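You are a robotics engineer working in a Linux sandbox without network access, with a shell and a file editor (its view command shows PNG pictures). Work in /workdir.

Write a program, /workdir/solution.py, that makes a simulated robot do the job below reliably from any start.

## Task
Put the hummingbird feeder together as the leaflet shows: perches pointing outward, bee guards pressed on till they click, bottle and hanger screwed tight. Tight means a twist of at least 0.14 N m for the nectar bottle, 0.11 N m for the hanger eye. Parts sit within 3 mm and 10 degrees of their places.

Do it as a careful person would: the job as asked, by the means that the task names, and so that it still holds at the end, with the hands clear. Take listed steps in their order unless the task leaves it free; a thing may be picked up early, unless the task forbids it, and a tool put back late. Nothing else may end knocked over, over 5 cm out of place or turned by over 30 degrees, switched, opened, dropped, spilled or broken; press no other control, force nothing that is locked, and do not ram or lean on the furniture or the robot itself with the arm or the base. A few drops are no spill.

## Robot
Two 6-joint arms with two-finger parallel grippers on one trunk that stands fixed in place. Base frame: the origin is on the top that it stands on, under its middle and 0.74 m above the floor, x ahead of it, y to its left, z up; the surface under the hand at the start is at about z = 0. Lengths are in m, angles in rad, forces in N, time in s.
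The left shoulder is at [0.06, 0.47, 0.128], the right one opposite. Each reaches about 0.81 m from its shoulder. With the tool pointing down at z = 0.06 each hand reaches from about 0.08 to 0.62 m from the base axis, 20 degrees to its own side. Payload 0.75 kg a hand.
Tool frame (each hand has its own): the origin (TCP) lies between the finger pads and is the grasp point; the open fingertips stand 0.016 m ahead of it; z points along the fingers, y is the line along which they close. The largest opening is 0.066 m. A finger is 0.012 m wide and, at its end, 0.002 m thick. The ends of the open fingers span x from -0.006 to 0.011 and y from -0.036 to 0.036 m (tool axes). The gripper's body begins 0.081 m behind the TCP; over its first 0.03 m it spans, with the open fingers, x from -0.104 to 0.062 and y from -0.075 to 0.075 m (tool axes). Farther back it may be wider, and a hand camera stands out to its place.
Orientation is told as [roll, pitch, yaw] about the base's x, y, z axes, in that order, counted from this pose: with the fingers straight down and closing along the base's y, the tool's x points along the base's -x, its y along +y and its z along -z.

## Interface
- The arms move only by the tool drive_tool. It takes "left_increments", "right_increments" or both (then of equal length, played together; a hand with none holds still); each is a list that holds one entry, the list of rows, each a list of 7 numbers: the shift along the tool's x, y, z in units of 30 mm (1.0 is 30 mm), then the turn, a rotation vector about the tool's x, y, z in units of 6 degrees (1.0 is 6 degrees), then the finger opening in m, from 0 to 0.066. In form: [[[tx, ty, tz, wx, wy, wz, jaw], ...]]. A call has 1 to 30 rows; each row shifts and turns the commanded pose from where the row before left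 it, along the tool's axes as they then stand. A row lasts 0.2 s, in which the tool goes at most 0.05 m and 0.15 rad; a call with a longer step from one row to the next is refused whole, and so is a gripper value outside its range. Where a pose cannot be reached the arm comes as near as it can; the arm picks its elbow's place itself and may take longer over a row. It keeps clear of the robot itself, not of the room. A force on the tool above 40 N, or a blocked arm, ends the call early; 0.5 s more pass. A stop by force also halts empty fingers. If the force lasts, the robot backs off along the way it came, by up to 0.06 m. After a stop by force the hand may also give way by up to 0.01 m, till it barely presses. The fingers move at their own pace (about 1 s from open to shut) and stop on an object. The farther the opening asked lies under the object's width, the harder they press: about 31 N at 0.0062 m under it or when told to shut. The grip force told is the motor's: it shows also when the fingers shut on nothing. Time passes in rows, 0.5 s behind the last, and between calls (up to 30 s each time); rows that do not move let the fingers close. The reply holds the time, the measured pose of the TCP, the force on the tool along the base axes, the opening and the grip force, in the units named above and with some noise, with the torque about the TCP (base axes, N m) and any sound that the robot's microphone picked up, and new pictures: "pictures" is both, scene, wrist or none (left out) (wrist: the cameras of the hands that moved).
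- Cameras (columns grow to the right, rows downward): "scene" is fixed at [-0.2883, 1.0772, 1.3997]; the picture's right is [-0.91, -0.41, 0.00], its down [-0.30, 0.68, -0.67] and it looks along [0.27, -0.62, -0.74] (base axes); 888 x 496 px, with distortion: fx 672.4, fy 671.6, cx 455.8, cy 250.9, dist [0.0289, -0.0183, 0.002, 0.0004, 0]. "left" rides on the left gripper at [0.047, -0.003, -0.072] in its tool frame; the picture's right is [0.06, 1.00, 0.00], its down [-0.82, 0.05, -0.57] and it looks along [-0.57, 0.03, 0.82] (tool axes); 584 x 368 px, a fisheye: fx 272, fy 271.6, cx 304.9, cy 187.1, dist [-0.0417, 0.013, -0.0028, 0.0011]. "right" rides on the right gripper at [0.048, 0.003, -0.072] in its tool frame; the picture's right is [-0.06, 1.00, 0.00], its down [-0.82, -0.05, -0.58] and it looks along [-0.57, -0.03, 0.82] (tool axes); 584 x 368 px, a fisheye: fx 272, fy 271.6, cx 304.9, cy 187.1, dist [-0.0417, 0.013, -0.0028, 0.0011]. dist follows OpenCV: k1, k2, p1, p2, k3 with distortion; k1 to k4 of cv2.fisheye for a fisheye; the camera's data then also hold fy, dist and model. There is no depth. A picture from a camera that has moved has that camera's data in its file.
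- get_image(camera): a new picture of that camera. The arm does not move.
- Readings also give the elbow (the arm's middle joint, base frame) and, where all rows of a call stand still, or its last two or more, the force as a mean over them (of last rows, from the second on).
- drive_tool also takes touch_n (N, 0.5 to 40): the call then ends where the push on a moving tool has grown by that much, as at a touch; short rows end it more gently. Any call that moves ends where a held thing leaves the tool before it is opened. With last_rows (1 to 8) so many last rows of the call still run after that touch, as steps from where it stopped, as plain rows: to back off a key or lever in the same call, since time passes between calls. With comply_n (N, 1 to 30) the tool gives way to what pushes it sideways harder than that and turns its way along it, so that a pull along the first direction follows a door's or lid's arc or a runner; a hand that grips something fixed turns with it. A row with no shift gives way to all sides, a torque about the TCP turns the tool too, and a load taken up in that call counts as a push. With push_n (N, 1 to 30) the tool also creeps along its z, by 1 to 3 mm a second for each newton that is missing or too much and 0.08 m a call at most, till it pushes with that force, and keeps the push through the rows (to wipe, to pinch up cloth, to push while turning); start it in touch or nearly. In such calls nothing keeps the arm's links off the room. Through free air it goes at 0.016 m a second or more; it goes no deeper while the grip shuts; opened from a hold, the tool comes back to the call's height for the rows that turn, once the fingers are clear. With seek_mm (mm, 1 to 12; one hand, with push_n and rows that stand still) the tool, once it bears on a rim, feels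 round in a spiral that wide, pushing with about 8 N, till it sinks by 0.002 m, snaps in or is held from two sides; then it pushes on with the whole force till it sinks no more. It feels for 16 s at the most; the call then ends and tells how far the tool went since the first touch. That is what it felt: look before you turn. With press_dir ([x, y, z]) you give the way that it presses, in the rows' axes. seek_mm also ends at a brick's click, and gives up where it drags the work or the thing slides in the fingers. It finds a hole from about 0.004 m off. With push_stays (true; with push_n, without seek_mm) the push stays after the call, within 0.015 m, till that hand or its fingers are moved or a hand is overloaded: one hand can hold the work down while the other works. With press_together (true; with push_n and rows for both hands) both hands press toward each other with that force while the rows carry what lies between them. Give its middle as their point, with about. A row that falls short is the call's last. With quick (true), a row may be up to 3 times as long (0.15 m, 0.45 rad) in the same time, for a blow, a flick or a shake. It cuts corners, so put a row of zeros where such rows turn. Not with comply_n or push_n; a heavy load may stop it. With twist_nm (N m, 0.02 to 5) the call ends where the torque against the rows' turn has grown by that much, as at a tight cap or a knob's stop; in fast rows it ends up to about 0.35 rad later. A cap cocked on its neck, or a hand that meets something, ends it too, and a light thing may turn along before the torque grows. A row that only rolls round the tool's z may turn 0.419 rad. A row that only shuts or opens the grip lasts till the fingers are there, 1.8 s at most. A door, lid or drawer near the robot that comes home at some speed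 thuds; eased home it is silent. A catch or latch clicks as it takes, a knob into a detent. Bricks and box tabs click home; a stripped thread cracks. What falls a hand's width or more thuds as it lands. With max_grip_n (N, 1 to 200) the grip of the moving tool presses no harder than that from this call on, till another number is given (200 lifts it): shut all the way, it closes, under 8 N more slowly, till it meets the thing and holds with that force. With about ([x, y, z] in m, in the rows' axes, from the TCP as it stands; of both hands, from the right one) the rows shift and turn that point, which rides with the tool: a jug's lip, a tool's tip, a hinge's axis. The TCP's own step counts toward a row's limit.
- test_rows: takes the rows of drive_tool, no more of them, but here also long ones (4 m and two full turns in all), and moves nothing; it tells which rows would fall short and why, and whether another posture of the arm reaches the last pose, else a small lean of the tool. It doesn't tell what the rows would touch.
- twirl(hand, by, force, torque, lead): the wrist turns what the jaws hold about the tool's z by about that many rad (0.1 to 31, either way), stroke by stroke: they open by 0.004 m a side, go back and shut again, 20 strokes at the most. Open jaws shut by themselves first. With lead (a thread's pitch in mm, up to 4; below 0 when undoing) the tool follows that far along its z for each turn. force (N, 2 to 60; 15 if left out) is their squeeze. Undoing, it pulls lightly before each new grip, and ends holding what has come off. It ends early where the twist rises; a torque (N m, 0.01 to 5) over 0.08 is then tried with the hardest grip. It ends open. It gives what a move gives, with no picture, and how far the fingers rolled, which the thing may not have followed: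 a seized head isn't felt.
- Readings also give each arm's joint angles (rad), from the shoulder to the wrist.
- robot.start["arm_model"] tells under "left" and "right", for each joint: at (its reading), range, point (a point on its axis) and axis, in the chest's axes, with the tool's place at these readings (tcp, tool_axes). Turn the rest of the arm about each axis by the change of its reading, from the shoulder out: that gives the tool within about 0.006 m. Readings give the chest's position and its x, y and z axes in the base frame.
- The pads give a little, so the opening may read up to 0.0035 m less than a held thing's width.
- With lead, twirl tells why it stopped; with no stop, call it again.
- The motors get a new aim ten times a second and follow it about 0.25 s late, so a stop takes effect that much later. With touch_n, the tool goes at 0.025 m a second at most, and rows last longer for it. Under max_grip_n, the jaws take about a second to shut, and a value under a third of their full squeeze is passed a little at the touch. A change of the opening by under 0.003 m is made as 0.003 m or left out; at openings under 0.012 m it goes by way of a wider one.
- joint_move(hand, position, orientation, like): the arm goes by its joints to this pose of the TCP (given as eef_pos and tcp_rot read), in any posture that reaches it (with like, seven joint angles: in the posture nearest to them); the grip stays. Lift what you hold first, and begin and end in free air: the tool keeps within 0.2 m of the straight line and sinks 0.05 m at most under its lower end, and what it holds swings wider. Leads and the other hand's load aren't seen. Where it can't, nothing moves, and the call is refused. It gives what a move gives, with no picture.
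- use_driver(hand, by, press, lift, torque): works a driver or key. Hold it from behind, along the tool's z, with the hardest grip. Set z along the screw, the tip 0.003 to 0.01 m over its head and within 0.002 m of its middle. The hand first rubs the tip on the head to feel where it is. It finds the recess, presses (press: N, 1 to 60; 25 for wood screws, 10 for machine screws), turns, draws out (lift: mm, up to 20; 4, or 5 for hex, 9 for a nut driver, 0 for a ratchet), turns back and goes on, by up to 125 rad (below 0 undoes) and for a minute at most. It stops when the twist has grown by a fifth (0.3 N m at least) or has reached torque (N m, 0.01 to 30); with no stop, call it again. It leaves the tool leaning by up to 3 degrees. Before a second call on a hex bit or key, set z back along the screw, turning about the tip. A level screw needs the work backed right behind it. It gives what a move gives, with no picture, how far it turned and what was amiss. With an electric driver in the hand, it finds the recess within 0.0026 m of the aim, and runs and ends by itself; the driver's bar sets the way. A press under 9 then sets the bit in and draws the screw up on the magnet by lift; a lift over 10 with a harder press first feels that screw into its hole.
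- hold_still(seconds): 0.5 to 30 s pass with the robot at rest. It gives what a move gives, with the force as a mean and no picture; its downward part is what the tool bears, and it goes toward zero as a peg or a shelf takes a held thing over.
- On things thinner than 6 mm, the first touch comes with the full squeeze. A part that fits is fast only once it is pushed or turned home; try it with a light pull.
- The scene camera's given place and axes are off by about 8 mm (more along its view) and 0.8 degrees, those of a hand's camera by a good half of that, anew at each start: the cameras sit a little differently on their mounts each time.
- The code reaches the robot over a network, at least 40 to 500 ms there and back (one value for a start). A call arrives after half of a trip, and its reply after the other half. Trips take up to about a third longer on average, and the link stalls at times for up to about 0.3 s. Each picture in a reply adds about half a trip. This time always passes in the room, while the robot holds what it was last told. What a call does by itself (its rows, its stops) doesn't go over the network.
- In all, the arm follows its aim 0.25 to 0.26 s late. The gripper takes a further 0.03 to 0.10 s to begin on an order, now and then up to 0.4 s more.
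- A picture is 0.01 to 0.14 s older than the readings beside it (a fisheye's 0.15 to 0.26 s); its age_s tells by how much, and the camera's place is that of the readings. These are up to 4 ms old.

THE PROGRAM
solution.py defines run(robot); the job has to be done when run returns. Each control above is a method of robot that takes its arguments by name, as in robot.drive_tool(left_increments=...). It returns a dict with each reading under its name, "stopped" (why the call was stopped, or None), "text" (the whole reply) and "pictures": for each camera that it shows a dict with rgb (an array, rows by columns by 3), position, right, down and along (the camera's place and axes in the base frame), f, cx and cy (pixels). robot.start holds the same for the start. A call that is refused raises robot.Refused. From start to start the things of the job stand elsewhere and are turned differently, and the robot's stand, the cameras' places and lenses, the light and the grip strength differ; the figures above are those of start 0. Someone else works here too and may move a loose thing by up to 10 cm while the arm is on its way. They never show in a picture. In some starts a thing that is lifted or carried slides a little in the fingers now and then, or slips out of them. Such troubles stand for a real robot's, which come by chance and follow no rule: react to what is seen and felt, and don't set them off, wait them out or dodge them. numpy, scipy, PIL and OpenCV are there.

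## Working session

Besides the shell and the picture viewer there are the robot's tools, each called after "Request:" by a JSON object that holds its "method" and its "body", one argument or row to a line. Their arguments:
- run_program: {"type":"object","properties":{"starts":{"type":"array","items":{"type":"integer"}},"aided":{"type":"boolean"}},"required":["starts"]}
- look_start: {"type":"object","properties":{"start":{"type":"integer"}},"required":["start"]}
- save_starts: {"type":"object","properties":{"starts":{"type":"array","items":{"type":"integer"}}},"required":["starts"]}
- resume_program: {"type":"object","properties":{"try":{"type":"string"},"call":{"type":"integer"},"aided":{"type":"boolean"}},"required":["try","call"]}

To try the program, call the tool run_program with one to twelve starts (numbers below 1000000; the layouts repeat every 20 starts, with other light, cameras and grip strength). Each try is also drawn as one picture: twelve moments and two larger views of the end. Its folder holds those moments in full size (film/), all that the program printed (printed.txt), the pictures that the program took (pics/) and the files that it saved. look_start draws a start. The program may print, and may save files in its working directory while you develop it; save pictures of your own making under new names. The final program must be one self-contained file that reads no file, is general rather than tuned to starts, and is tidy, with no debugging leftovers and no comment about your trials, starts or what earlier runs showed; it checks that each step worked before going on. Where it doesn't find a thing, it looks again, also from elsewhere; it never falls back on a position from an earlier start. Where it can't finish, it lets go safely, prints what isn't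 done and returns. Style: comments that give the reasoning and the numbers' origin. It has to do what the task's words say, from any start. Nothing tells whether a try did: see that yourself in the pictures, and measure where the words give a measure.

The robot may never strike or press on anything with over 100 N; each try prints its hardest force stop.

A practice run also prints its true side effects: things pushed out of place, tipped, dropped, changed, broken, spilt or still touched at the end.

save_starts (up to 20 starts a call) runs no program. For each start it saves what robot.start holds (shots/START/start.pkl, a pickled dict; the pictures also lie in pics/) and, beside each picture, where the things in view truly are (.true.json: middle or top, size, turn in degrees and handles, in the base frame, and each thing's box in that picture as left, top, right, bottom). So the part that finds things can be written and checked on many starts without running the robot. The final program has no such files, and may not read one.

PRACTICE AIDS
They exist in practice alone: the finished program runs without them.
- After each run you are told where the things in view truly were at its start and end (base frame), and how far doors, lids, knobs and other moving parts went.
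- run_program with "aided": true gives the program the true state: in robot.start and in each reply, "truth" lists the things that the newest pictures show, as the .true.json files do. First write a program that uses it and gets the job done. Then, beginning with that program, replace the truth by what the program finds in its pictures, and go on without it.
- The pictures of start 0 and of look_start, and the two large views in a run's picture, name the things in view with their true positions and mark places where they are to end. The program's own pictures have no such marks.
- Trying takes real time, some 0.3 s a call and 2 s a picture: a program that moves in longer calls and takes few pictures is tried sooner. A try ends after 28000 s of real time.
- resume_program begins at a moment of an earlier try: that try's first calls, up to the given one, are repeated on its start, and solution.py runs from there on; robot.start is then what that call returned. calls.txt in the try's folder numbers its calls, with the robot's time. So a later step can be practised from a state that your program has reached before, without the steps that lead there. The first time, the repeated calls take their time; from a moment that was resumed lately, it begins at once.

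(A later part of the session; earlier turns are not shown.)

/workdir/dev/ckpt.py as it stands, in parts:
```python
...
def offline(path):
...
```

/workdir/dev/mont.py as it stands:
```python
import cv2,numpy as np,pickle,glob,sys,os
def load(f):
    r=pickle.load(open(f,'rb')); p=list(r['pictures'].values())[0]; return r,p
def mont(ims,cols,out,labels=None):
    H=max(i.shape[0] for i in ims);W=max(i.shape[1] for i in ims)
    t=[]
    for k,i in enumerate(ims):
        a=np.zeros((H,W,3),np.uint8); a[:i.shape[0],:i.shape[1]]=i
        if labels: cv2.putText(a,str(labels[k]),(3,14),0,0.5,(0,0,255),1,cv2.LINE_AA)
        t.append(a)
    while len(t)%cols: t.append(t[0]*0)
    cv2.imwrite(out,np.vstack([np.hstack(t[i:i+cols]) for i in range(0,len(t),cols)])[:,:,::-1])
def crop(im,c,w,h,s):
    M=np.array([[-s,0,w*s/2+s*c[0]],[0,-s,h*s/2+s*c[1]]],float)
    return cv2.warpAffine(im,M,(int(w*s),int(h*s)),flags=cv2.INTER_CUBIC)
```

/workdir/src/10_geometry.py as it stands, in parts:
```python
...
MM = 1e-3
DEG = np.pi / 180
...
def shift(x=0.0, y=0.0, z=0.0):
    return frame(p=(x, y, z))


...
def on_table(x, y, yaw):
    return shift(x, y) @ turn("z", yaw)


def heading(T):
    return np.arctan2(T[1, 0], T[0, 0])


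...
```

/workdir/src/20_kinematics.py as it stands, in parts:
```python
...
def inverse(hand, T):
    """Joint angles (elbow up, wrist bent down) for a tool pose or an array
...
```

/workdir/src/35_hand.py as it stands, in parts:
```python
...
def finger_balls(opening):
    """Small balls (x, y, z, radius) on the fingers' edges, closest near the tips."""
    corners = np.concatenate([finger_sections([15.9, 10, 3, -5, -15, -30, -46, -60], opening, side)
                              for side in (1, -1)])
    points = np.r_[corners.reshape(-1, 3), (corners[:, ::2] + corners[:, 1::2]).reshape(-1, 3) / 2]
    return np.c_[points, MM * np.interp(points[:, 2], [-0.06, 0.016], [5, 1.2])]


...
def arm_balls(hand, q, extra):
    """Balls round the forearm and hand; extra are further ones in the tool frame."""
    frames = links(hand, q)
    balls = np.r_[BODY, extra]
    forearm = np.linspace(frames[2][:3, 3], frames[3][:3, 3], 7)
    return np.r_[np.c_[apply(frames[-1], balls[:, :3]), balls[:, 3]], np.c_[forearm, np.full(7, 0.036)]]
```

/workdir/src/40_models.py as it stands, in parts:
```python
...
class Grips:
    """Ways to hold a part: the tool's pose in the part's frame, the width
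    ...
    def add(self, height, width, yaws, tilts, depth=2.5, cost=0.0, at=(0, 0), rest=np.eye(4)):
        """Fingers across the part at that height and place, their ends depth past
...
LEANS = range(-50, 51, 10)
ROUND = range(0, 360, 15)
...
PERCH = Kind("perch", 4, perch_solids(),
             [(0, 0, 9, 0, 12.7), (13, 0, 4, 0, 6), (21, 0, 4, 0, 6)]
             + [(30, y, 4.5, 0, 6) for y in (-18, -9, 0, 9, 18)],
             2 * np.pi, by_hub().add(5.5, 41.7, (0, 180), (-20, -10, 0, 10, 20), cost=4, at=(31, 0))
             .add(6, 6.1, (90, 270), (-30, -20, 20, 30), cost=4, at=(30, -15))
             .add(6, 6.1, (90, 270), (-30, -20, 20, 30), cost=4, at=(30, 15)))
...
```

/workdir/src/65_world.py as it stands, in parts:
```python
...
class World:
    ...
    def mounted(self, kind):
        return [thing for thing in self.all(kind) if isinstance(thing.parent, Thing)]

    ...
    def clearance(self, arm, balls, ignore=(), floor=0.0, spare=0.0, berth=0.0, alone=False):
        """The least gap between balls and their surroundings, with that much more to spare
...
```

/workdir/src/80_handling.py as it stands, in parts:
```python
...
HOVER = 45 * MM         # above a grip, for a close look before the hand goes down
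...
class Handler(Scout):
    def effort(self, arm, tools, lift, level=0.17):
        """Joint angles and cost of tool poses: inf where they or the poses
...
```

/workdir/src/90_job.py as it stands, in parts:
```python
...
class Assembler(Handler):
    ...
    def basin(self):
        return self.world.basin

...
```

```bash
cd /workdir && cat dev/log.py dev/ckpt.py dev/x3.py dev/endstate.py dev/perches.py dev/build.sh; cat src/55_view.py
```

```text
import pickle, os, time
np.set_printoptions(precision=3, suppress=True, linewidth=220)
LOG = open("log.txt", "a") if os.getcwd() != "/workdir" else None
CALLS = [0]
def log(*a, end="\n"):
    print(*a, end=end, file=LOG, flush=True)
def now(s): return max(a.reply["time_s"] for a in s.arms)
def extra_text(reply):
    keys = ("time_s", "left_", "right_", "chest", "left joints", "right joints")
    return " | ".join(l for l in reply["text"].split("\n") if not l.startswith(keys))[:400]
def count_call(arm, control):
    CALLS[0] += 1
    t = extra_text(arm.reply)
    T = arm.reply.get("truth") or []
    for x in T:
        old = [o for o in PREV if o["name"] == x["name"]]
        if len(old) == sum(o["name"] == x["name"] for o in T) and "centre" in x and not (arm.held and arm.held.kind.name in x["name"]):
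            o = min(old, key=lambda o: norm(np.array(o["centre"]) - x["centre"]))
            if norm(np.array(o["centre"]) - x["centre"]) > 0.005 and "pictures" not in arm.reply.get("text", "") and not arm.reply.get("pictures"):
                log("   JUMP call", CALLS[0], now_of(arm), x["name"], o["centre"], o["yaw"], o.get("tilt"), "->", x["centre"], x["yaw"], x.get("tilt"))
    PREV[:] = T
    if t and "picture" not in t[:12]: log("   text:", now_of(arm), t)
def snap(name, view, fits=()):
    pic = view.picture; M = np.array([[-2, 0, 584 * 2], [0, -2, 368 * 2]], float)
    im = cv2.warpAffine(pic.rgb.clip(0, 255).astype(np.uint8), M, (584 * 2, 368 * 2), flags=cv2.INTER_CUBIC)
    for f in fits:
        if hasattr(f, "line"):
            for p, g in zip(f.line["pixels"] @ M[:, :2].T + M[:, 2], f.good):
                cv2.circle(im, (int(p[0] * 16), int(p[1] * 16)), 11, (0, 255, 0) if g else (0, 80, 255), -1, cv2.LINE_AA, 4)
    SNAPS[0] += 1; LAST[:] = [view]
    os.makedirs("snaps", exist_ok=True)
    if view.picture.rgb is not None: cv2.imwrite(f"snaps/{SNAPS[0]:03d}_{name.replace(' ', '')}.jpg", im[..., ::-1], [1, 88])
    return SNAPS[0]
SNAPS = [0]; PREV = []
def now_of(arm): return arm.reply["time_s"]
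LAST = []
def tr(arm, name):
    return " ".join("(%.0f %.0f %.0f %.0f)" % (*np.array(t["centre"]) * 1e3, t["yaw"]) for t in arm.reply.get("truth", []) if name in t["name"])

def truth_of(arm, thing, pose):
    m = apply(pose, thing.kind.middle); T = [t for t in arm.reply.get("truth", []) if thing.kind.name in t["name"]]
    if not T: return ""
    t = min(T, key=lambda t: norm(np.array(t["centre"]) - m))
    return "TRUE d %s tilt %.0f/%.0f" % (((np.array(t["centre"]) - m) * 1e3).round(), t["tilt"], np.degrees(np.arccos(min(pose[2, 2], 1))))
TROUBLES = []

def dump(tag, view, **more):
    with open("dumps.pkl", "ab") as f:
        pickle.dump(dict(tag=tag, call=CALLS[0], snap=SNAPS[0], hand=view.hand, read=view.read, opening=view.opening, errors=dict(view.calibration.errors), seat=view.calibration.seat, **more), f)

import traceback
def save(s, name, say=True):
    T = s.world.things
    state = dict(site=getattr(s, "site", None), errors=s.calibration.errors, seat=s.calibration.seat, places=s.calibration.places, views=s.calibration.views,
                 things=[(t.kind.name, t.parent.hand if isinstance(t.parent, Arm) else (T.index(t.parent) if t.parent in T else None), t.local, t.fast) for t in T], world=(s.world.bare, s.world.paper, s.world.leaflet),
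                 arms=[dict(jaw=a.jaw, goal=a.goal, aim=a.aim, way=a.way, bias=a.bias, push=a.push) for a in s.arms], calls=CALLS[0],
                 flags=dict(surveyed=s.surveyed, ready=s.ready, inspected=s.inspected, attempt=s.attempt + name.startswith("t"), height=s.height), lost=s.world.lost_at,
                 running={k.name: v for k, v in s.running.items()},
                 replies=[{k: v for k, v in a.reply.items() if k != "pictures"} for a in s.arms])
    if LAST:
        v = LAST[0]; state["view"] = dict(hand=v.hand, read=v.read, picture={k: x for k, x in v.picture.__dict__.items() if k != "masks"} | dict(rgb=v.picture.rgb.astype(np.float16)), opening=v.opening)
    pickle.dump(state, open(name + ".pkl", "wb"))
    log("SAVED", name, now(s))
    if say: print(name, "t=", max(a.reply["time_s"] for a in s.arms), end="; ")
def restore(robot, path):
    D = pickle.load(open(path, "rb"))
    s = Assembler.__new__(Assembler); s.robot = robot; s.site = D["site"]; s.attempt = 0; s.berth = 0.0; s.height = 0.075; s.last = np.array([.3, 0, 0])
    c = s.calibration = Calibration.__new__(Calibration); c.errors, c.seat, c.places, c.views = D["errors"], D["seat"], D["places"], D["views"]
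    s.arms = [Arm(robot, h, c) for h in HANDS]
    for a, d in zip(s.arms, D["arms"]): a.__dict__.update(d)
    w = s.world = World(s.arms); w.bare, w.paper, w.leaflet = D["world"]
    if w.leaflet.ndim == 1: k = w.leaflet < w.leaflet.min() + .08; w.leaflet = np.array([CELLS[0, k, 1][2:-2], w.leaflet[k][2:-2]])
    kinds = {k.name: k for k in KINDS}
    w.things = [Thing(kinds[t[0]], t[2]) for t in D["things"]]
    for t, (n, p, T, *fast) in zip(w.things, D["things"]):
        t.fast = fast[0] if fast else True
        if p in HANDS: t.parent = s.arms[HANDS.index(p)]; t.parent.held = t
        elif p is True: t.parent = w.all(BASIN)[0]
        elif p is not None and p is not False: t.parent = w.things[p]
    if "flags" not in D:
        for t in w.things: t.fast = t.parent is not None
    s.__dict__.update(D.get("flags", dict(surveyed=True, ready=True, inspected=False))); w.lost_at = D.get("lost")
    s.running = {k: D.get("running", {}).get(k.name, []) for k in THREADS}
    w.basin = (w.all(BASIN) or [None])[0]
    CALLS[0] = D["calls"]
    return s
def offline(path):
    D = pickle.load(open(path, "rb"))
    class R: pass
    r = R(); r.start = {}
    if "replies" in D:
        for h, rep in zip(HANDS, D["replies"]): r.start.update({k: v for k, v in rep.items() if k.startswith(h)})
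    else:
        for h, a in zip(HANDS, D["arms"]): r.start.update({h + "_joint angles": np.insert(a["goal"] - D["errors"][h][:6], 2, 0), h + "_opening": a["jaw"], h + "_grip_force": 0})
    s = restore(r, path)
    if "view" in D:
        v = s.view = View.__new__(View); d = D["view"]; v.hand, v.read, v.calibration, v.opening, v.fingers = d["hand"], d["read"], s.calibration, d["opening"], fingers_mesh(d["opening"])
        v.picture = Picture.__new__(Picture); v.picture.__dict__.update(d["picture"], masks={}); v.picture.rgb = v.picture.rgb.astype(np.float32)
    return s

_cc = count_call
def count_call(arm, control):
    _cc(arm, control)
    T = arm.reply.get("truth") or []
    log("     c%d" % CALLS[0], control[:5], now_of(arm), (arm.pose[:3, 3] * 1e3).round(), " ".join("%s(%.0f %.0f %.0f y%.0f t%.0f)" % (t["name"][7], *np.array(t["centre"]) * 1e3, t["yaw"], t["tilt"]) for t in T if "perch" in t["name"] or "basin" in t["name"]))
def run(robot):
    s = restore(robot, "/workdir/runs/026_start43/s678_add_eye.pkl")
    robot.get_image(camera="scene")
    try:
        s.work()
    except Exception as trouble:
        print("Giving up:", trouble)
    s.withdraw()
    print(s.undone())
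import pickle,glob,sys,numpy as np
for r in sorted(glob.glob('/workdir/runs/%s*'%sys.argv[1])):
    f=sorted(glob.glob(r+'/[st][0-9]*.pkl'),key=lambda p:int(''.join(c for c in p.split('/')[-1].split('_')[0] if c.isdigit())))[-1]
    D=pickle.load(open(f,'rb')); rep=max(D['replies'],key=lambda r:r['time_s']); T=rep.get('truth',[])
    b=[t for t in T if 'basin' in t['name']]
    if not b: print(r[-7:],'-'); continue
    b=b[0]; out=[]
    for t in T:
        if 'perch' in t['name']:
            out.append('r%.0f z%.0f y%+.0f t%.0f'%(np.hypot(*(np.array(t['centre'])-b['centre'])[:2])*1e3,t['centre'][2]*1e3,(t['yaw']-b['yaw']+45)%90-45,t['tilt']))
    print(r[-7:],' | '.join(out),' others tilt',max(t['tilt'] for t in T if 'perch' not in t['name']))
import pickle,glob,sys,numpy as np
for r in sorted(glob.glob('/workdir/runs/%s*'%sys.argv[1])):
  print(r[-11:])
  for f in sorted(glob.glob(r+'/[st][0-9]*.pkl'),key=lambda p:int(''.join(c for c in p.split('/')[-1].split('_')[0] if c.isdigit()))):
    D=pickle.load(open(f,'rb')); rep=max(D['replies'],key=lambda r:r['time_s']); T=rep.get('truth',[])
    b=[t for t in T if 'basin' in t['name']]
    if not b: continue
    b=b[0]; out=[]
    for t in T:
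        if 'perch' in t['name'] and t['centre'][2]>.009:
            out.append('%+4.0f: z%.0f y%+.0f t%.0f'%(t['yaw'],t['centre'][2]*1e3,(t['yaw']-b['yaw']+45)%90-45,t['tilt']))
    if out: print('  %-24s'%f.split('/')[-1][:-4],' | '.join(out))
#!/bin/bash
# build.sh [extra files]: concatenates the modules (and dev extras) into solution.py
cd /workdir; cat src/[0-9]*.py "$@" > solution.py; python3 -m py_compile solution.py && wc -l solution.py


# ---------------------------------------------------------------------------
# Finding things in a picture.
# ---------------------------------------------------------------------------

# How far a guess may be off before the calibration, when the camera may be
# turned by 6 degrees.
UNCALIBRATED = np.r_[[20 * MM] * 3, 0.1, 0.1, 0.3]


class View:
    """A picture with the readings that belong to it."""

    def __init__(self, arm, data):
        self.hand, self.calibration = arm.hand, arm.calibration
        self.picture, self.read, self.fingers = Picture(data), arm.read, fingers_mesh(arm.opening)
        self.opening = arm.opening  #D

    @property
    def camera(self):
        return self.calibration.camera(self.hand, self.read)

    @property
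    def tool(self):
        return forward(self.hand, self.read + self.calibration.zeros(self.hand))

    def pixels(self, points):
        return self.picture.project(apply(inv(self.camera), points))

    def ground(self, pixels, height):
        """Where the rays through these pixels meet that height."""
        camera = self.camera
        rays = self.picture.rays(pixels) @ camera[:3, :3].T
        return camera[:3, 3] + rays * ((height - camera[2, 3]) / np.minimum(rays[..., 2:], -0.05))

    def covers(self, things):
        """The fingers and these things as meshes in the camera frame."""
        to_camera = inv(self.camera)
        return ([(self.fingers, inv(self.calibration.mount(self.hand)))]
                + [(thing.kind.mesh, to_camera @ thing.pose) for thing in things])

    def sees(self, points, things=()):
        """Which points are in the picture and not hidden by fingers or things."""
        local = apply(inv(self.camera), points)
        seen = self.picture.inside(self.picture.project(local)) & (local[:, 2] > 0.02)
        for mesh, pose in self.covers(things):
            distance = norm(local[seen])
            seen[seen] = mesh.depth(pose, local[seen] / distance[:, None]) > distance
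        return seen

    def fit(self, kind, guess, spread, things=(), axes=None, **options):
        """Refine a pose given in the base frame. spread is told in the frame
        axes, or else along the base's axes and about the thing's middle."""
        axes = frame(p=apply(guess, kind.middle)) if axes is None else axes
        fit = Fit(kind.mesh, self.picture, inv(self.camera) @ guess, spread, self.covers(things),
                  axes=inv(guess) @ axes, **options)
        fit.place = self.camera @ fit.pose
        return fit

    def traced(self, kind, pose):
        """The share of a kind's contour at that pose that lies on edges of
        any colour: glare can take the colour away, but not the edge."""
        line = kind.mesh.outline(self.picture, inv(self.camera) @ pose, self.covers([]))
        if line["outer"].sum() < 8:
            return 0.0
        offset, strength, _, _ = self.picture.edges(line["pixels"][line["outer"]], line["normals"][line["outer"]], 2.5)
        return ((np.abs(offset) < 0.9) & (strength > np.maximum(5, 0.3 * strength[:, :1]))).any(1).mean()

    def agreement(self, kind, pixels):
        """Which of the kind's cloud points, seen at these pixels, have its colours."""
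        agrees = np.zeros(pixels.shape[:-1], bool)
        for k, colour in enumerate(kind.mesh.colours):
            own = kind.cloud_solid == k
            agrees[..., own] = self.picture.pick(self.picture.mask(colour), pixels[..., own, :])
        return agrees

    def blobs(self, kind, but=()):
        """The boxes (middle, size) of patches that have the kind's colour and lie
        on the wood, unlike those printed on the leaflet; but for these things."""
        mask = self.picture.mask(shade if kind is BLOCK else kind.colour).astype(np.uint8)
        known = np.zeros_like(mask)
        for thing in but:
            for face in self.pixels(apply(thing.pose, thing.kind.mesh.vertices))[thing.kind.mesh.faces]:
                cv2.fillConvexPoly(known, face.round().astype(np.int32), 1)
        _, _, stats, _ = cv2.connectedComponentsWithStats(mask * (1 - cv2.dilate(known, np.ones((5, 5)))))
        for label, (left, top, width, height, area) in enumerate(stats):
            size = np.array([width, height])
            middle = (left, top) + (size - 1) / 2
            spot = self.ground(middle, 0.01)
            if label == 0 or area < 25 or not (-0.05 < spot[0] < 0.75 and abs(spot[1]) < 0.75):
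                continue
            rim = middle + (size / 2 + 4) * [(np.cos(a), np.sin(a)) for a in np.arange(24) * np.pi / 12] * 1.2
            if self.picture.pick(self.picture.mask(wood), rim).mean() > 0.4:
                yield middle, size

    def locate(self, kind, blob, rests, spread, things=()):
        """The best fit of the kind to a blob, or None: each rest is tried at
        every yaw with its box on the blob's, and the best few are refined."""
        middle, size = blob
        shown = np.array([colour is kind.colour for colour in kind.mesh.colours])[kind.cloud_solid]
        if kind is BLOCK:
            shown = (norm(kind.cloud[:, :2]) < 20 * MM) & (kind.cloud[:, 2] > 17 * MM)
        guesses = []
        for rest in rests:
            height = apply(rest, kind.cloud[shown])[:, 2].mean()
            spot = self.ground(middle, height)
            period = kind.period if abs(rest[2, 2]) > 0.99 else 2 * np.pi
            poses = np.array([on_table(*spot[:2], yaw) @ rest for yaw in np.arange(0, period + 1e-3, 7.5 * DEG)])
            for _ in range(3):
                pixels = self.pixels(kind.cloud @ poses[:, :3, :3].transpose(0, 2, 1) + poses[:, None, :3, 3])
                low, high = pixels[:, shown].min(1), pixels[:, shown].max(1)
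                poses[:, :3, 3] += spot - self.ground((low + high) / 2, height)
            off = (np.abs(high - low - size) / (size + 6)).max(1)
            score = np.where(off < 0.3, self.agreement(kind, pixels).mean(1) - off, -1)
            guesses += [(poses[k], 0.1 * (rest is rests[0])) for k in np.argsort(-score)[:2] if score[k] > 0.3]
        reach = np.clip(size.max() / 8, 3, 10)
        fits = {self.fit(kind, guess, spread, things, reaches=np.geomspace(reach, 2, 5)): usual for guess, usual in guesses}
        return max(fits, key=lambda fit: fit.share + fit.inner / 2 + fits[fit], default=None)
```

```bash
cd /workdir && python3 dev/endstate.py 029; python3 dev/perches.py 029_start49; python3 dev/perches.py 029_start53; python3 dev/perches.py 026_start43
```

```text
start45 r92 z11 y+0 t7 | r93 z11 y+0 t7 | r92 z11 y+0 t7 | r92 z11 y+0 t7  others tilt 0
start46 r91 z11 y+0 t7 | r92 z11 y+0 t7 | r92 z11 y+0 t7 | r92 z11 y+0 t7  others tilt 0
start48 r92 z11 y-4 t3 | r92 z11 y-6 t2 | r92 z11 y-2 t5 | r92 z11 y-5 t2  others tilt 0
start49 r92 z11 y+0 t7 | r92 z11 y+0 t7 | r92 z11 y+0 t7 | r93 z13 y+0 t11  others tilt 0
start55 r92 z11 y+0 t7 | r92 z11 y+0 t7 | r92 z11 y+0 t7 | r92 z11 y+0 t7  others tilt 0
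start56 r92 z11 y+0 t7 | r92 z11 y+0 t7 | r92 z11 y+0 t7 | r92 z11 y+0 t7  others tilt 0
start57 r92 z11 y+0 t7 | r92 z11 y+1 t7 | r92 z11 y+0 t7 | r93 z11 y+1 t7  others tilt 0
start59 r92 z11 y+0 t7 | r92 z11 y+0 t7 | r92 z11 y+0 t7 | r92 z11 y+0 t7  others tilt 0
start62 r91 z11 y+0 t7 | r92 z11 y+0 t7 | r92 z11 y+0 t7 | r92 z11 y+0 t7  others tilt 0
start67 r92 z11 y+0 t7 | r91 z11 y+0 t7 | r92 z11 y+0 t7 | r91 z11 y+0 t7  others tilt 0
start70 r92 z11 y+0 t7 | r92 z11 y+0 t7 | r92 z11 y+0 t7 | r92 z11 y+0 t7  others tilt 0
start73 r92 z11 y-1 t7 | r92 z11 y-1 t7 | r91 z11 y-1 t7 | r91 z11 y+0 t7  others tilt 0
029_start49
  s471_add_perch           +134: z11 y+0 t7
  s496_add_perch           -136: z11 y+0 t7 | +134: z11 y+0 t7
  s514_add_perch           -136: z11 y+0 t7 |  +44: z11 y+0 t7 | +134: z11 y+0 t7
  s532_add_perch           -136: z11 y+0 t7 |  +44: z11 y+0 t7 |  -46: z11 y+0 t7 | +134: z11 y+0 t7
  s566_add_bottle          -141: z11 y-4 t2 |  +43: z11 y+0 t7 |  -47: z11 y+0 t7 | +133: z11 y+0 t7
  s627_tighten_bottle      -158: z11 y+0 t6 |  +22: z11 y+0 t7 |  -68: z11 y+0 t7 | +112: z11 y+0 t7
  t635                     -158: z11 y+0 t6 |  +22: z11 y+0 t7 |  -68: z11 y+0 t7 | +112: z11 y+0 t7
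  s667_add_moat            -158: z11 y+0 t6 |  +22: z11 y+0 t7 |  -68: z11 y+0 t7 | +112: z11 y+0 t7
  s734_add_eye             -159: z11 y+0 t7 |  +21: z11 y+0 t7 |  -69: z11 y+0 t7 | +111: z11 y+0 t7
  s925_tighten_eye         -166: z11 y+0 t7 |  +14: z11 y+0 t7 |  -76: z11 y+0 t7 | +104: z13 y+0 t11
  s939_inspect             -166: z11 y+0 t7 |  +14: z11 y+0 t7 |  -76: z11 y+0 t7 | +104: z13 y+0 t11
026_start43
  s451_add_perch            +46: z11 y+0 t7
  s480_add_perch           +136: z11 y+0 t7 |  +46: z11 y+0 t7
  s499_add_perch           +136: z11 y+0 t7 |  +46: z11 y+0 t7 | -134: z11 y+0 t7
  s518_add_perch           +136: z11 y+0 t7 |  +46: z11 y+0 t7 | -134: z11 y+0 t7 |  -44: z11 y+0 t5
  s545_add_bottle          +134: z11 y-1 t6 |  +47: z11 y+2 t5 | -140: z11 y-5 t2 |  -45: z11 y+0 t7
  s605_tighten_bottle      +112: z11 y+0 t7 |  +22: z11 y+0 t7 | -158: z11 y+0 t7 |  -68: z11 y+0 t7
  s627_add_moat            +112: z11 y+0 t7 |  +22: z11 y+0 t7 | -158: z11 y+0 t7 |  -68: z11 y+0 t7
  s678_add_eye             +110: z11 y+0 t7 |  +20: z11 y+0 t7 | -160: z11 y+0 t7 |  -70: z11 y+0 t7
  s865_tighten_eye           -6: z11 y+0 t7 | +174: z11 y+0 t7 |  -96: z11 y+0 t7
  s871_inspect               -6: z11 y+0 t7 | +174: z11 y+0 t7 |  -96: z11 y+0 t7
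```

```bash
cd /workdir && awk '/STEP tighten_eye/{f=1} f' runs/029_start49/log.txt | grep -E "roll|reached|regrip" | awk '/roll/{n++; if(n==1||n==5||n==9) print; next} {n=0; print}' | cut -c1-120 | head -60; awk '/STEP tighten_eye/{f=1} f' runs/029_start49/log.txt | tail -42 | cut -c1-160; tail -3 runs/029_start49/calls.txt; ls runs/029_start49 | head -50
```

```text
  regrip 0.0058 33.4 [-0.591  0.904 33.922]
    roll 0.28 z 223.5 tq 0.08 fz 14 w 5.8 (207 -7 213 57) (207 -7 23 -159)
    roll 2.80 z 222.3 tq 0.09 fz 11 w 5.8 (207 -7 212 -87) (207 -7 23 -159)
  reached 0.00
  regrip 0.0058 33.0 [ 0.147 -1.87  33.609]
    roll 0.29 z 223.4 tq 0.12 fz 5 w 5.8 (205 -7 212 -123) (205 -7 23 -159)
    roll 2.80 z 223.0 tq 0.10 fz 7 w 5.8 (206 -6 212 93) (206 -6 23 -159)
  reached 0.00
  regrip 0.0055 32.9 [ 0.76  -0.633 34.432]
    roll 0.31 z 221.9 tq 0.12 fz 15 w 5.5 (204 -7 212 56) (204 -6 23 -159)
    roll 2.80 z 222.5 tq 0.10 fz 11 w 5.5 (204 -6 211 -87) (204 -6 23 -159)
  reached 0.00
  regrip 0.0055 32.7 [ 1.261 -1.427 33.657]
    roll 0.30 z 221.8 tq 0.10 fz 13 w 5.5 (203 -7 211 -123) (203 -7 23 -159)
    roll 2.80 z 221.3 tq 0.12 fz 7 w 5.5 (203 -6 211 94) (203 -6 23 -159)
  reached 0.00
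  regrip 0.0058 33.4 [ 0.486 -0.786 33.58 ]
    roll 0.31 z 221.5 tq 0.09 fz 8 w 5.8 (202 -6 211 57) (202 -6 23 -160)
    roll 2.80 z 220.4 tq 0.10 fz 7 w 5.8 (202 -6 210 -86) (202 -6 23 -160)
  reached 0.00
  regrip 0.0058 33.1 [ 0.327 -1.58  34.336]
    roll 0.29 z 220.8 tq 0.08 fz 7 w 5.8 (201 -5 210 -123) (201 -5 23 -160)
    roll 2.80 z 220.1 tq 0.15 fz 13 w 5.8 (202 -5 210 93) (202 -5 23 -160)
  reached 0.00
  regrip 0.0058 33.2 [ 1.06  -0.391 33.399]
    roll 0.31 z 220.4 tq 0.10 fz 12 w 5.8 (202 -6 210 56) (202 -6 23 -161)
    roll 2.80 z 219.4 tq 0.13 fz 13 w 5.8 (203 -6 209 -87) (202 -6 23 -161)
  reached 0.00
  regrip 0.0058 32.8 [-0.469 -2.116 33.221]
    roll 0.31 z 219.2 tq 0.09 fz 5 w 5.8 (200 -6 209 -123) (200 -6 23 -161)
    roll 2.80 z 219.5 tq 0.08 fz 14 w 5.8 (201 -6 209 94) (200 -6 23 -161)
  reached 0.00
  regrip 0.0058 33.1 [ 1.295 -0.471 33.596]
    roll 0.29 z 219.2 tq 0.12 fz 17 w 5.8 (201 -7 209 58) (201 -7 23 -161)
    roll 2.80 z 218.8 tq 0.10 fz 16 w 5.8 (201 -6 208 -86) (201 -6 23 -161)
  reached 0.00
  regrip 0.0056 32.7 [ 0.799 -1.036 34.085]
    roll 0.30 z 219.1 tq 0.08 fz 6 w 5.5 (200 -6 208 -122) (200 -6 23 -161)
    roll 2.80 z 218.2 tq 0.13 fz 8 w 5.5 (200 -6 208 94) (200 -6 23 -161)
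  reached 0.00
  regrip 0.0058 33.0 [-0.293 -0.965 33.941]
    roll 0.29 z 218.8 tq 0.10 fz 15 w 5.8 (200 -7 208 58) (200 -7 23 -162)
  reached 0.32
    roll 0.29 z 219.2 tq 0.12 fz 17 w 5.8 (201 -7 209 58) (201 -7 23 -161)
    roll 0.92 z 219.2 tq 0.09 fz 15 w 5.8 (201 -6 209 21) (201 -7 23 -161)
    roll 1.55 z 219.3 tq 0.12 fz 16 w 5.8 (201 -6 209 -15) (201 -7 23 -161)
    roll 2.18 z 219.3 tq 0.12 fz 14 w 5.8 (201 -6 209 -51) (201 -6 23 -161)
    roll 2.80 z 218.8 tq 0.10 fz 16 w 5.8 (201 -6 208 -86) (201 -6 23 -161)
  reached 0.00
  see hanger eye share 0.79 0.52 n 73 tries 8 z 185.2 tilt [0. 2.] d [-0.1  1.  -0.4] 170
  regrip 0.0056 32.7 [ 0.799 -1.036 34.085]
    roll 0.30 z 219.1 tq 0.08 fz 6 w 5.5 (200 -6 208 -122) (200 -6 23 -161)
    roll 0.93 z 219.1 tq 0.12 fz 13 w 5.5 (200 -6 208 -159) (200 -6 23 -161)
    roll 1.56 z 218.5 tq 0.08 fz 11 w 5.5 (200 -6 208 165) (200 -6 23 -161)
    roll 2.19 z 218.2 tq 0.09 fz 8 w 5.5 (200 -6 208 129) (200 -6 23 -161)
    roll 2.80 z 218.2 tq 0.13 fz 8 w 5.5 (200 -6 208 94) (200 -6 23 -161)
  reached 0.00
  see hanger eye share 0.78 0.53 n 59 tries 6 z 185.3 tilt [ 0. -3.] d [0.1 1.8 0.5] 171
  regrip 0.0058 33.0 [-0.293 -0.965 33.941]
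    roll 0.29 z 218.8 tq 0.10 fz 15 w 5.8 (200 -7 208 58) (200 -7 23 -162)
   JUMP call 918 2032.2 feeder perch [0.112, -0.036, 0.011] -162.0 7 -> [0.111, -0.029, 0.011] -164.0 7
   JUMP call 918 2032.2 feeder perch [0.171, 0.08, 0.013] 108.0 11 -> [0.175, 0.084, 0.013] 106.0 11
    roll 0.92 z 218.4 tq 0.37 fz 18 w 5.8 (200 -5 208 24) (200 -5 23 -164)
    roll 0.99 z 218.0 tq 0.38 fz 18 w 5.8 (200 -5 208 20) (200 -5 23 -164)
    roll 1.06 z 217.9 tq 0.51 fz 22 w 5.9 (200 -5 208 17) (200 -5 23 -164)
  reached 0.32
  see hanger eye share 0.86 0.57 n 55 tries 1 z 184.2 tilt [ 2. -2.] d [-0.2  1.2 -0.6] 172
  tight at [ 0.048  0.029 22.453]
SAVED s925_tighten_eye 2041.6
STEP inspect 2041.6
review right True [198.67   -6.691   0.02 ] 173
  seated perch share 0.78 0.65 n 43 [ 0.497 -3.293 -1.409] [ 1.2  6.  -2.6] 174
  doubt perch 1 colouring 0.78
  seated perch share 0.88 0.70 n 49 [-0.827 -3.821 -0.087] [-0.   8.2 -2.1] 175
  doubt perch 1 colouring 0.78
  seated perch share 0.79 0.75 n 33 [-2.045 -3.138 -1.075] [-3.1  0.3 -4.6] 176
  doubt perch 1 colouring 0.64
review left True [198.541  -5.09    0.67 ] 177
  seated perch share 0.88 0.82 n 56 [-0.054 -0.002 -0.398] [0.5 6.8 0.2] 178
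  seated perch share 0.89 0.65 n 48 [ 0.204  0.059 -0.526] [-0.6  7.7 -0.1] 179
  see basin share 0.86 0.80 n 75 tries 1 z -0.5 tilt [-6.  1.] d [ 0.4 -1.6 -1.1] 180
  seated perch share 0.86 0.77 n 91 [ 0.078 -0.249 -2.151] [0.1 6.6 0.3] 181
  see basin share 0.88 0.75 n 88 tries 1 z 0.2 tilt [-1. -4.] d [-0.   1.9  0.7] 182
  seated perch share 0.76 0.52 n 85 [-0.699 -0.236 -1.037] [1.3 4.2 0.1] 183
SAVED s939_inspect 2078.1
951 2078.1 s drive_tool
952 2079.4 s joint_move
953 2082.6 s drive_tool
calls.txt
dumps.pkl
film
film.png
log.txt
pics
printed.txt
s085_start.pkl
s199_set_up_basin.pkl
s249_add_flower.pkl
s276_add_flower.pkl
s295_add_flower.pkl
s334_add_flower.pkl
s360_add_guard.pkl
s383_add_guard.pkl
s409_add_guard.pkl
s448_add_guard.pkl
s471_add_perch.pkl
s496_add_perch.pkl
s514_add_perch.pkl
s532_add_perch.pkl
s566_add_bottle.pkl
s627_tighten_bottle.pkl
s667_add_moat.pkl
s734_add_eye.pkl
s925_tighten_eye.pkl
s939_inspect.pkl
snaps
solution.py
t203.pkl
t635.pkl
```

```bash
cd /workdir && cat dev/lib.py dev/sub.py && cat src/35_hand.py && cat > dev/p1.py <<'EOF'
exec(open('/workdir/dev/lib.py').read())
S = offline('/workdir/runs/029_start49/s939_inspect.pkl')
G = Grips().add(12.5, 0, ROUND, LEANS, depth=0)
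perch = S.world.mounted(PERCH)[0]
for x, y in ((0.21, -0.01), (0.19, -0.01), (0.18, 0.0), (0.24, 0.02), (0.21,-0.05)):
  print(x, y)
  for az in range(-180, 180, 15):
    S.basin.local = on_table(x, y, az * DEG - heading(perch.local))
    tools = perch.pose @ G.tool; out = []
    for arm in S.arms:
        q, cost = S.effort(arm, tools, HOVER)
        for k in np.argsort(cost)[:np.isfinite(cost).sum()]:
            c = min(S.world.clearance(arm, arm_balls(arm.hand, inverse(arm.hand, shift(z=l) @ tools[k]), finger_balls(8 * MM)), [perch, S.basin], alone=True) for l in (0, 0.02, 0.045))
            if c > 0.003:
                out.append("%s cost %.1f yaw %d lean %d" % (arm.hand, cost[k], ROUND[k // len(LEANS)], LEANS[k % len(LEANS)])); break
    print("  ", az, out)
EOF
time python3 dev/p1.py
```

```text
import glob,pickle,sys,os,time
for _f in sorted(glob.glob('/workdir/src/[1-9]*.py')): exec(compile(open(_f).read(),_f,'exec'))
exec(open('/workdir/dev/log.py').read()); exec(open('/workdir/dev/mont.py').read())
np.set_printoptions(precision=2,suppress=True,linewidth=200)
def draw(pic,items,c=None,w=584,h=368,sc=2):
    c=(292,184) if c is None else c
    M=np.array([[-sc,0,w*sc/2+sc*c[0]],[0,-sc,h*sc/2+sc*c[1]]],float)
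    im=cv2.warpAffine(pic.rgb.clip(0,255).astype(np.uint8),M,(int(w*sc),int(h*sc)),flags=cv2.INTER_CUBIC)
    for uv,col in items:
        for p in uv@M[:,:2].T+M[:,2]: cv2.circle(im,(int(p[0]*16),int(p[1]*16)),11,col,-1,cv2.LINE_AA,4)
    return im
def drawfit(pic,f,w=200,h=160,sc=2):
    uv=f.line['pixels']; return draw(pic,[(uv[f.good],(0,255,0)),(uv[~f.good],(0,80,255))],(uv.max(0)+uv.min(0))/2,w,h,sc)
exec(open('/workdir/dev/ckpt.py').read())
def sub(f,*pairs):
    import glob
    p=f if f.startswith('/') else glob.glob('/workdir/src/'+f+'*')[0]; s=open(p).read()
    for a,b in zip(pairs[::2],pairs[1::2]):
        if isinstance(a,tuple):
            i=s.index(a[0]); j=s.index(a[1],i) if a[1] else len(s); s=s[:i]+b+s[j:]
        else:
            assert a in s,(f,a); s=s.replace(a,b)
    open(p,'w').write(s)


# ---------------------------------------------------------------------------
# The hand, in the tool frame, as measured in the other hand's pictures.
# ---------------------------------------------------------------------------

# A finger's cross sections in mm: z, the span in x, and the span in y counted
# outward from the opening. Its inner face slants, so it grips with its end.
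FINGER = np.array([[-75, -19, 22, 3.6, 25], [-46, -24.2, 21, 6.3, 28.7],
                   [-15, -12.9, 14.4, 3.1, 15.6], [15.9, -1.6, 8.4, 0, 1.5]])
FINGERTIP = np.array([3.4, 0, 15.9]) * MM
WIDEST = 0.066


def finger_sections(heights, opening, side):
    x0, x1, y0, y1 = (np.interp(heights, FINGER[:, 0], FINGER[:, k]) * MM for k in range(1, 5))
    y0, y1 = np.sort([side * (opening / 2 + y0), side * (opening / 2 + y1)], 0)
    z = np.array(heights) * MM
    return np.array([(x1, y1, z), (x0, y1, z), (x0, y0, z), (x1, y0, z)]).transpose(2, 0, 1)


def fingers_mesh(opening):
    """Both fingers with their knuckles: what they hide from the camera."""
    solids = []
    for side in (1, -1):
        rings = finger_sections(FINGER[:, 0], opening, side)
        solids.append(skin(np.r_[rings, [np.tile(rings[-1].mean(0), (4, 1))]]))
        knuckle = shift(17 * MM, side * (opening / 2 + 17.5 * MM), -46 * MM) @ turn("x", np.pi / 2)
        solids.append(lathe([(0, -12), (11.5, -12), (11.5, 12), (0, 12)], 12, T=knuckle))
    return Mesh(solids)


def finger_balls(opening):
    """Small balls (x, y, z, radius) on the fingers' edges, closest near the tips."""
    corners = np.concatenate([finger_sections([15.9, 10, 3, -5, -15, -30, -46, -60], opening, side)
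                              for side in (1, -1)])
    points = np.r_[corners.reshape(-1, 3), (corners[:, ::2] + corners[:, 1::2]).reshape(-1, 3) / 2]
    return np.c_[points, MM * np.interp(points[:, 2], [-0.06, 0.016], [5, 1.2])]


# Balls round the rail, the two cameras and the wrist, with 4 mm to spare.
BODY = [0, 0, 0, 4 * MM] + MM * np.array(
    [(x, y, -86, 19) for x in (-15, 15) for y in (-66, -44, -22, 0, 22, 44, 66)]
    + [(50, 0, -80, 15), (-45, 0, -118, 22)]
    + [(x, y, z, 22) for x, z in ((-78, -120), (-104, -108)) for y in (-8, 8)]
    + [(0, 0, z, 30) for z in (-115, -145, -175)] + [(0, 0, -200, 45)])


def arm_balls(hand, q, extra):
    """Balls round the forearm and hand; extra are further ones in the tool frame."""
    frames = links(hand, q)
    balls = np.r_[BODY, extra]
    forearm = np.linspace(frames[2][:3, 3], frames[3][:3, 3], 7)
    return np.r_[np.c_[apply(frames[-1], balls[:, :3]), balls[:, 3]], np.c_[forearm, np.full(7, 0.036)]]
0.21 -0.01
   -180 []
   -165 []
   -150 ['left cost 0.3 yaw 30 lean 10', 'right cost 0.2 yaw 30 lean 10']
   -135 ['left cost 0.3 yaw 345 lean 10', 'right cost 0.1 yaw 345 lean 10']
   -120 ['left cost 1.0 yaw 330 lean 10', 'right cost 0.1 yaw 330 lean 10']
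   -105 ['right cost 0.1 yaw 30 lean 10']
   -90 ['right cost 0.1 yaw 30 lean 10']
   -75 ['right cost 0.1 yaw 30 lean 10']
   -60 ['right cost 0.1 yaw 30 lean 10']
   -45 ['left cost 1.8 yaw 75 lean 40', 'right cost 0.1 yaw 15 lean 10']
   -30 ['left cost 0.9 yaw 60 lean 30', 'right cost 0.1 yaw 345 lean 10']
   -15 ['left cost 0.2 yaw 30 lean 10', 'right cost 0.1 yaw 345 lean 10']
   0 ['left cost 0.1 yaw 15 lean 10', 'right cost 0.1 yaw 15 lean 10']
   15 ['left cost 0.1 yaw 345 lean 10', 'right cost 0.1 yaw 330 lean 10']
   30 ['left cost 0.1 yaw 345 lean 10', 'right cost 0.4 yaw 330 lean 10']
   45 ['left cost 0.1 yaw 345 lean 10', 'right cost 1.4 yaw 285 lean 40']
   60 ['left cost 0.1 yaw 345 lean 10', 'right cost 3.6 yaw 285 lean 40']
   75 ['left cost 0.1 yaw 345 lean 10']
   90 ['left cost 0.1 yaw 330 lean 10']
   105 ['left cost 0.1 yaw 330 lean 10', 'right cost 1.0 yaw 30 lean 10']
   120 ['left cost 0.1 yaw 15 lean 10', 'right cost 0.3 yaw 30 lean 10']
   135 ['left cost 0.2 yaw 345 lean 10', 'right cost 0.2 yaw 345 lean 10']
   150 ['left cost 3.8 yaw 285 lean 40']
   165 []
0.19 -0.01
   -180 []
   -165 []
   -150 ['right cost 5.3 yaw 255 lean -50']
   -135 ['left cost 1.0 yaw 15 lean 10', 'right cost 0.2 yaw 15 lean 10']
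   -120 ['left cost 0.8 yaw 330 lean 10', 'right cost 0.1 yaw 330 lean 10']
   -105 ['right cost 0.1 yaw 30 lean 10']
   -90 ['right cost 0.1 yaw 30 lean 10']
   -75 ['right cost 0.1 yaw 30 lean 10']
   -60 ['right cost 0.1 yaw 345 lean 10']
   -45 ['left cost 1.4 yaw 75 lean 40', 'right cost 0.1 yaw 30 lean 10']
   -30 ['left cost 0.8 yaw 60 lean 30', 'right cost 0.1 yaw 345 lean 10']
   -15 ['left cost 0.1 yaw 30 lean 10', 'right cost 0.1 yaw 15 lean 10']
   0 ['left cost 0.1 yaw 30 lean 10', 'right cost 0.1 yaw 15 lean 10']
   15 ['left cost 0.1 yaw 345 lean 10', 'right cost 0.1 yaw 345 lean 10']
   30 ['left cost 0.1 yaw 345 lean 10', 'right cost 0.2 yaw 330 lean 10']
   45 ['left cost 0.1 yaw 30 lean 10', 'right cost 0.9 yaw 330 lean 10']
   60 ['left cost 0.1 yaw 345 lean 10', 'right cost 2.3 yaw 285 lean 40']
   75 ['left cost 0.1 yaw 345 lean 10']
   90 ['left cost 0.1 yaw 330 lean 10']
   105 ['left cost 0.1 yaw 330 lean 10', 'right cost 0.8 yaw 30 lean 10']
   120 ['left cost 0.1 yaw 15 lean 10', 'right cost 0.3 yaw 15 lean 10']
   135 ['left cost 1.5 yaw 315 lean 20']
   150 ['left cost 5.2 yaw 105 lean -50']
   165 []
0.18 0.0
   -180 []
   -165 []
   -150 ['right cost 5.6 yaw 255 lean -50']
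   -135 ['right cost 1.6 yaw 45 lean 20']
   -120 ['left cost 0.3 yaw 330 lean 10', 'right cost 0.1 yaw 330 lean 10']
   -105 ['left cost 1.5 yaw 330 lean 10', 'right cost 0.1 yaw 330 lean 10']
   -90 ['right cost 0.1 yaw 30 lean 10']
   -75 ['right cost 0.1 yaw 30 lean 10']
   -60 ['left cost 2.7 yaw 75 lean 40', 'right cost 0.1 yaw 345 lean 10']
   -45 ['left cost 1.3 yaw 60 lean 30', 'right cost 0.1 yaw 15 lean 10']
   -30 ['left cost 0.3 yaw 30 lean 10', 'right cost 0.1 yaw 345 lean 10']
   -15 ['left cost 0.1 yaw 30 lean 10', 'right cost 0.1 yaw 30 lean 10']
   0 ['left cost 0.1 yaw 30 lean 10', 'right cost 0.1 yaw 345 lean 10']
   15 ['left cost 0.1 yaw 15 lean 10', 'right cost 0.1 yaw 330 lean 10']
   30 ['left cost 0.1 yaw 330 lean 10', 'right cost 0.3 yaw 330 lean 10']
   45 ['left cost 0.1 yaw 345 lean 10', 'right cost 1.3 yaw 300 lean 30']
   60 ['left cost 0.1 yaw 345 lean 10', 'right cost 2.7 yaw 285 lean 40']
   75 ['left cost 0.1 yaw 345 lean 10']
   90 ['left cost 0.1 yaw 330 lean 10']
   105 ['left cost 0.1 yaw 30 lean 10', 'right cost 1.5 yaw 30 lean 10']
   120 ['left cost 0.1 yaw 15 lean 10', 'right cost 0.4 yaw 30 lean 10']
   135 ['left cost 1.6 yaw 315 lean 20']
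   150 ['left cost 5.5 yaw 105 lean -50']
   165 []
0.24 0.02
   -180 ['left cost 0.9 yaw 45 lean 20', 'right cost 1.0 yaw 45 lean 20']
   -165 ['left cost 0.2 yaw 30 lean 10', 'right cost 0.2 yaw 30 lean 10']
   -150 ['left cost 0.1 yaw 30 lean 10', 'right cost 0.1 yaw 15 lean 10']
   -135 ['left cost 0.1 yaw 345 lean 10', 'right cost 0.1 yaw 345 lean 10']
   -120 ['left cost 0.1 yaw 330 lean 10', 'right cost 0.1 yaw 330 lean 10']
   -105 ['left cost 0.7 yaw 330 lean 10', 'right cost 0.1 yaw 30 lean 10']
   -90 ['left cost 1.7 yaw 285 lean 40', 'right cost 0.1 yaw 30 lean 10']
   -75 ['right cost 0.1 yaw 15 lean 10']
   -60 ['right cost 0.1 yaw 345 lean 10']
   -45 ['left cost 1.6 yaw 75 lean 40', 'right cost 0.1 yaw 345 lean 10']
   -30 ['left cost 0.6 yaw 30 lean 10', 'right cost 0.1 yaw 345 lean 10']
   -15 ['left cost 0.1 yaw 30 lean 10', 'right cost 0.1 yaw 345 lean 10']
   0 ['left cost 0.1 yaw 30 lean 10', 'right cost 0.2 yaw 330 lean 10']
   15 ['left cost 0.1 yaw 345 lean 10', 'right cost 0.8 yaw 300 lean 30']
   30 ['left cost 0.1 yaw 345 lean 10', 'right cost 1.4 yaw 285 lean 40']
   45 ['left cost 0.1 yaw 345 lean 10']
   60 ['left cost 0.1 yaw 345 lean 10']
   75 ['left cost 0.1 yaw 345 lean 10']
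   90 ['left cost 0.1 yaw 330 lean 10']
   105 ['left cost 0.1 yaw 330 lean 10']
   120 ['left cost 0.1 yaw 30 lean 10', 'right cost 1.9 yaw 45 lean 20']
   135 ['left cost 0.1 yaw 15 lean 10', 'right cost 0.7 yaw 30 lean 10']
   150 ['left cost 0.1 yaw 345 lean 10', 'right cost 0.5 yaw 345 lean 10']
   165 ['left cost 0.1 yaw 330 lean 10', 'right cost 0.1 yaw 330 lean 10']
0.21 -0.05
   -180 []
   -165 ['right cost 1.2 yaw 45 lean 20']
   -150 ['left cost 0.9 yaw 345 lean 10', 'right cost 0.1 yaw 345 lean 10']
   -135 ['right cost 0.1 yaw 330 lean 10']
   -120 ['right cost 0.1 yaw 330 lean 10']
   -105 ['right cost 0.2 yaw 30 lean 10']
   -90 ['right cost 0.1 yaw 30 lean 10']
   -75 ['right cost 0.1 yaw 30 lean 10']
   -60 ['right cost 0.1 yaw 30 lean 10']
   -45 ['right cost 0.1 yaw 345 lean 10']
   -30 ['left cost 1.5 yaw 75 lean 40', 'right cost 0.1 yaw 15 lean 10']
   -15 ['left cost 0.8 yaw 60 lean 30', 'right cost 0.1 yaw 345 lean 10']
   0 ['left cost 0.3 yaw 45 lean 20', 'right cost 0.1 yaw 30 lean 10']
   15 ['left cost 0.1 yaw 30 lean 10', 'right cost 0.1 yaw 345 lean 10']
   30 ['left cost 0.1 yaw 345 lean 10', 'right cost 0.1 yaw 345 lean 10']
   45 ['left cost 0.1 yaw 345 lean 10', 'right cost 0.1 yaw 330 lean 10']
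   60 ['left cost 0.1 yaw 345 lean 10', 'right cost 1.0 yaw 315 lean 20']
   75 ['left cost 0.1 yaw 345 lean 10', 'right cost 1.5 yaw 45 lean 20']
   90 ['left cost 0.1 yaw 330 lean 10', 'right cost 0.1 yaw 30 lean 10']
   105 ['left cost 0.1 yaw 330 lean 10', 'right cost 0.1 yaw 30 lean 10']
   120 ['left cost 0.2 yaw 15 lean 10', 'right cost 0.1 yaw 330 lean 10']
   135 ['left cost 1.1 yaw 315 lean 20', 'right cost 0.1 yaw 330 lean 10']
   150 ['left cost 3.7 yaw 285 lean 40', 'right cost 2.2 yaw 300 lean 30']
   165 []
real	0m53.826s
user	0m53.614s
sys	0m0.136s
```

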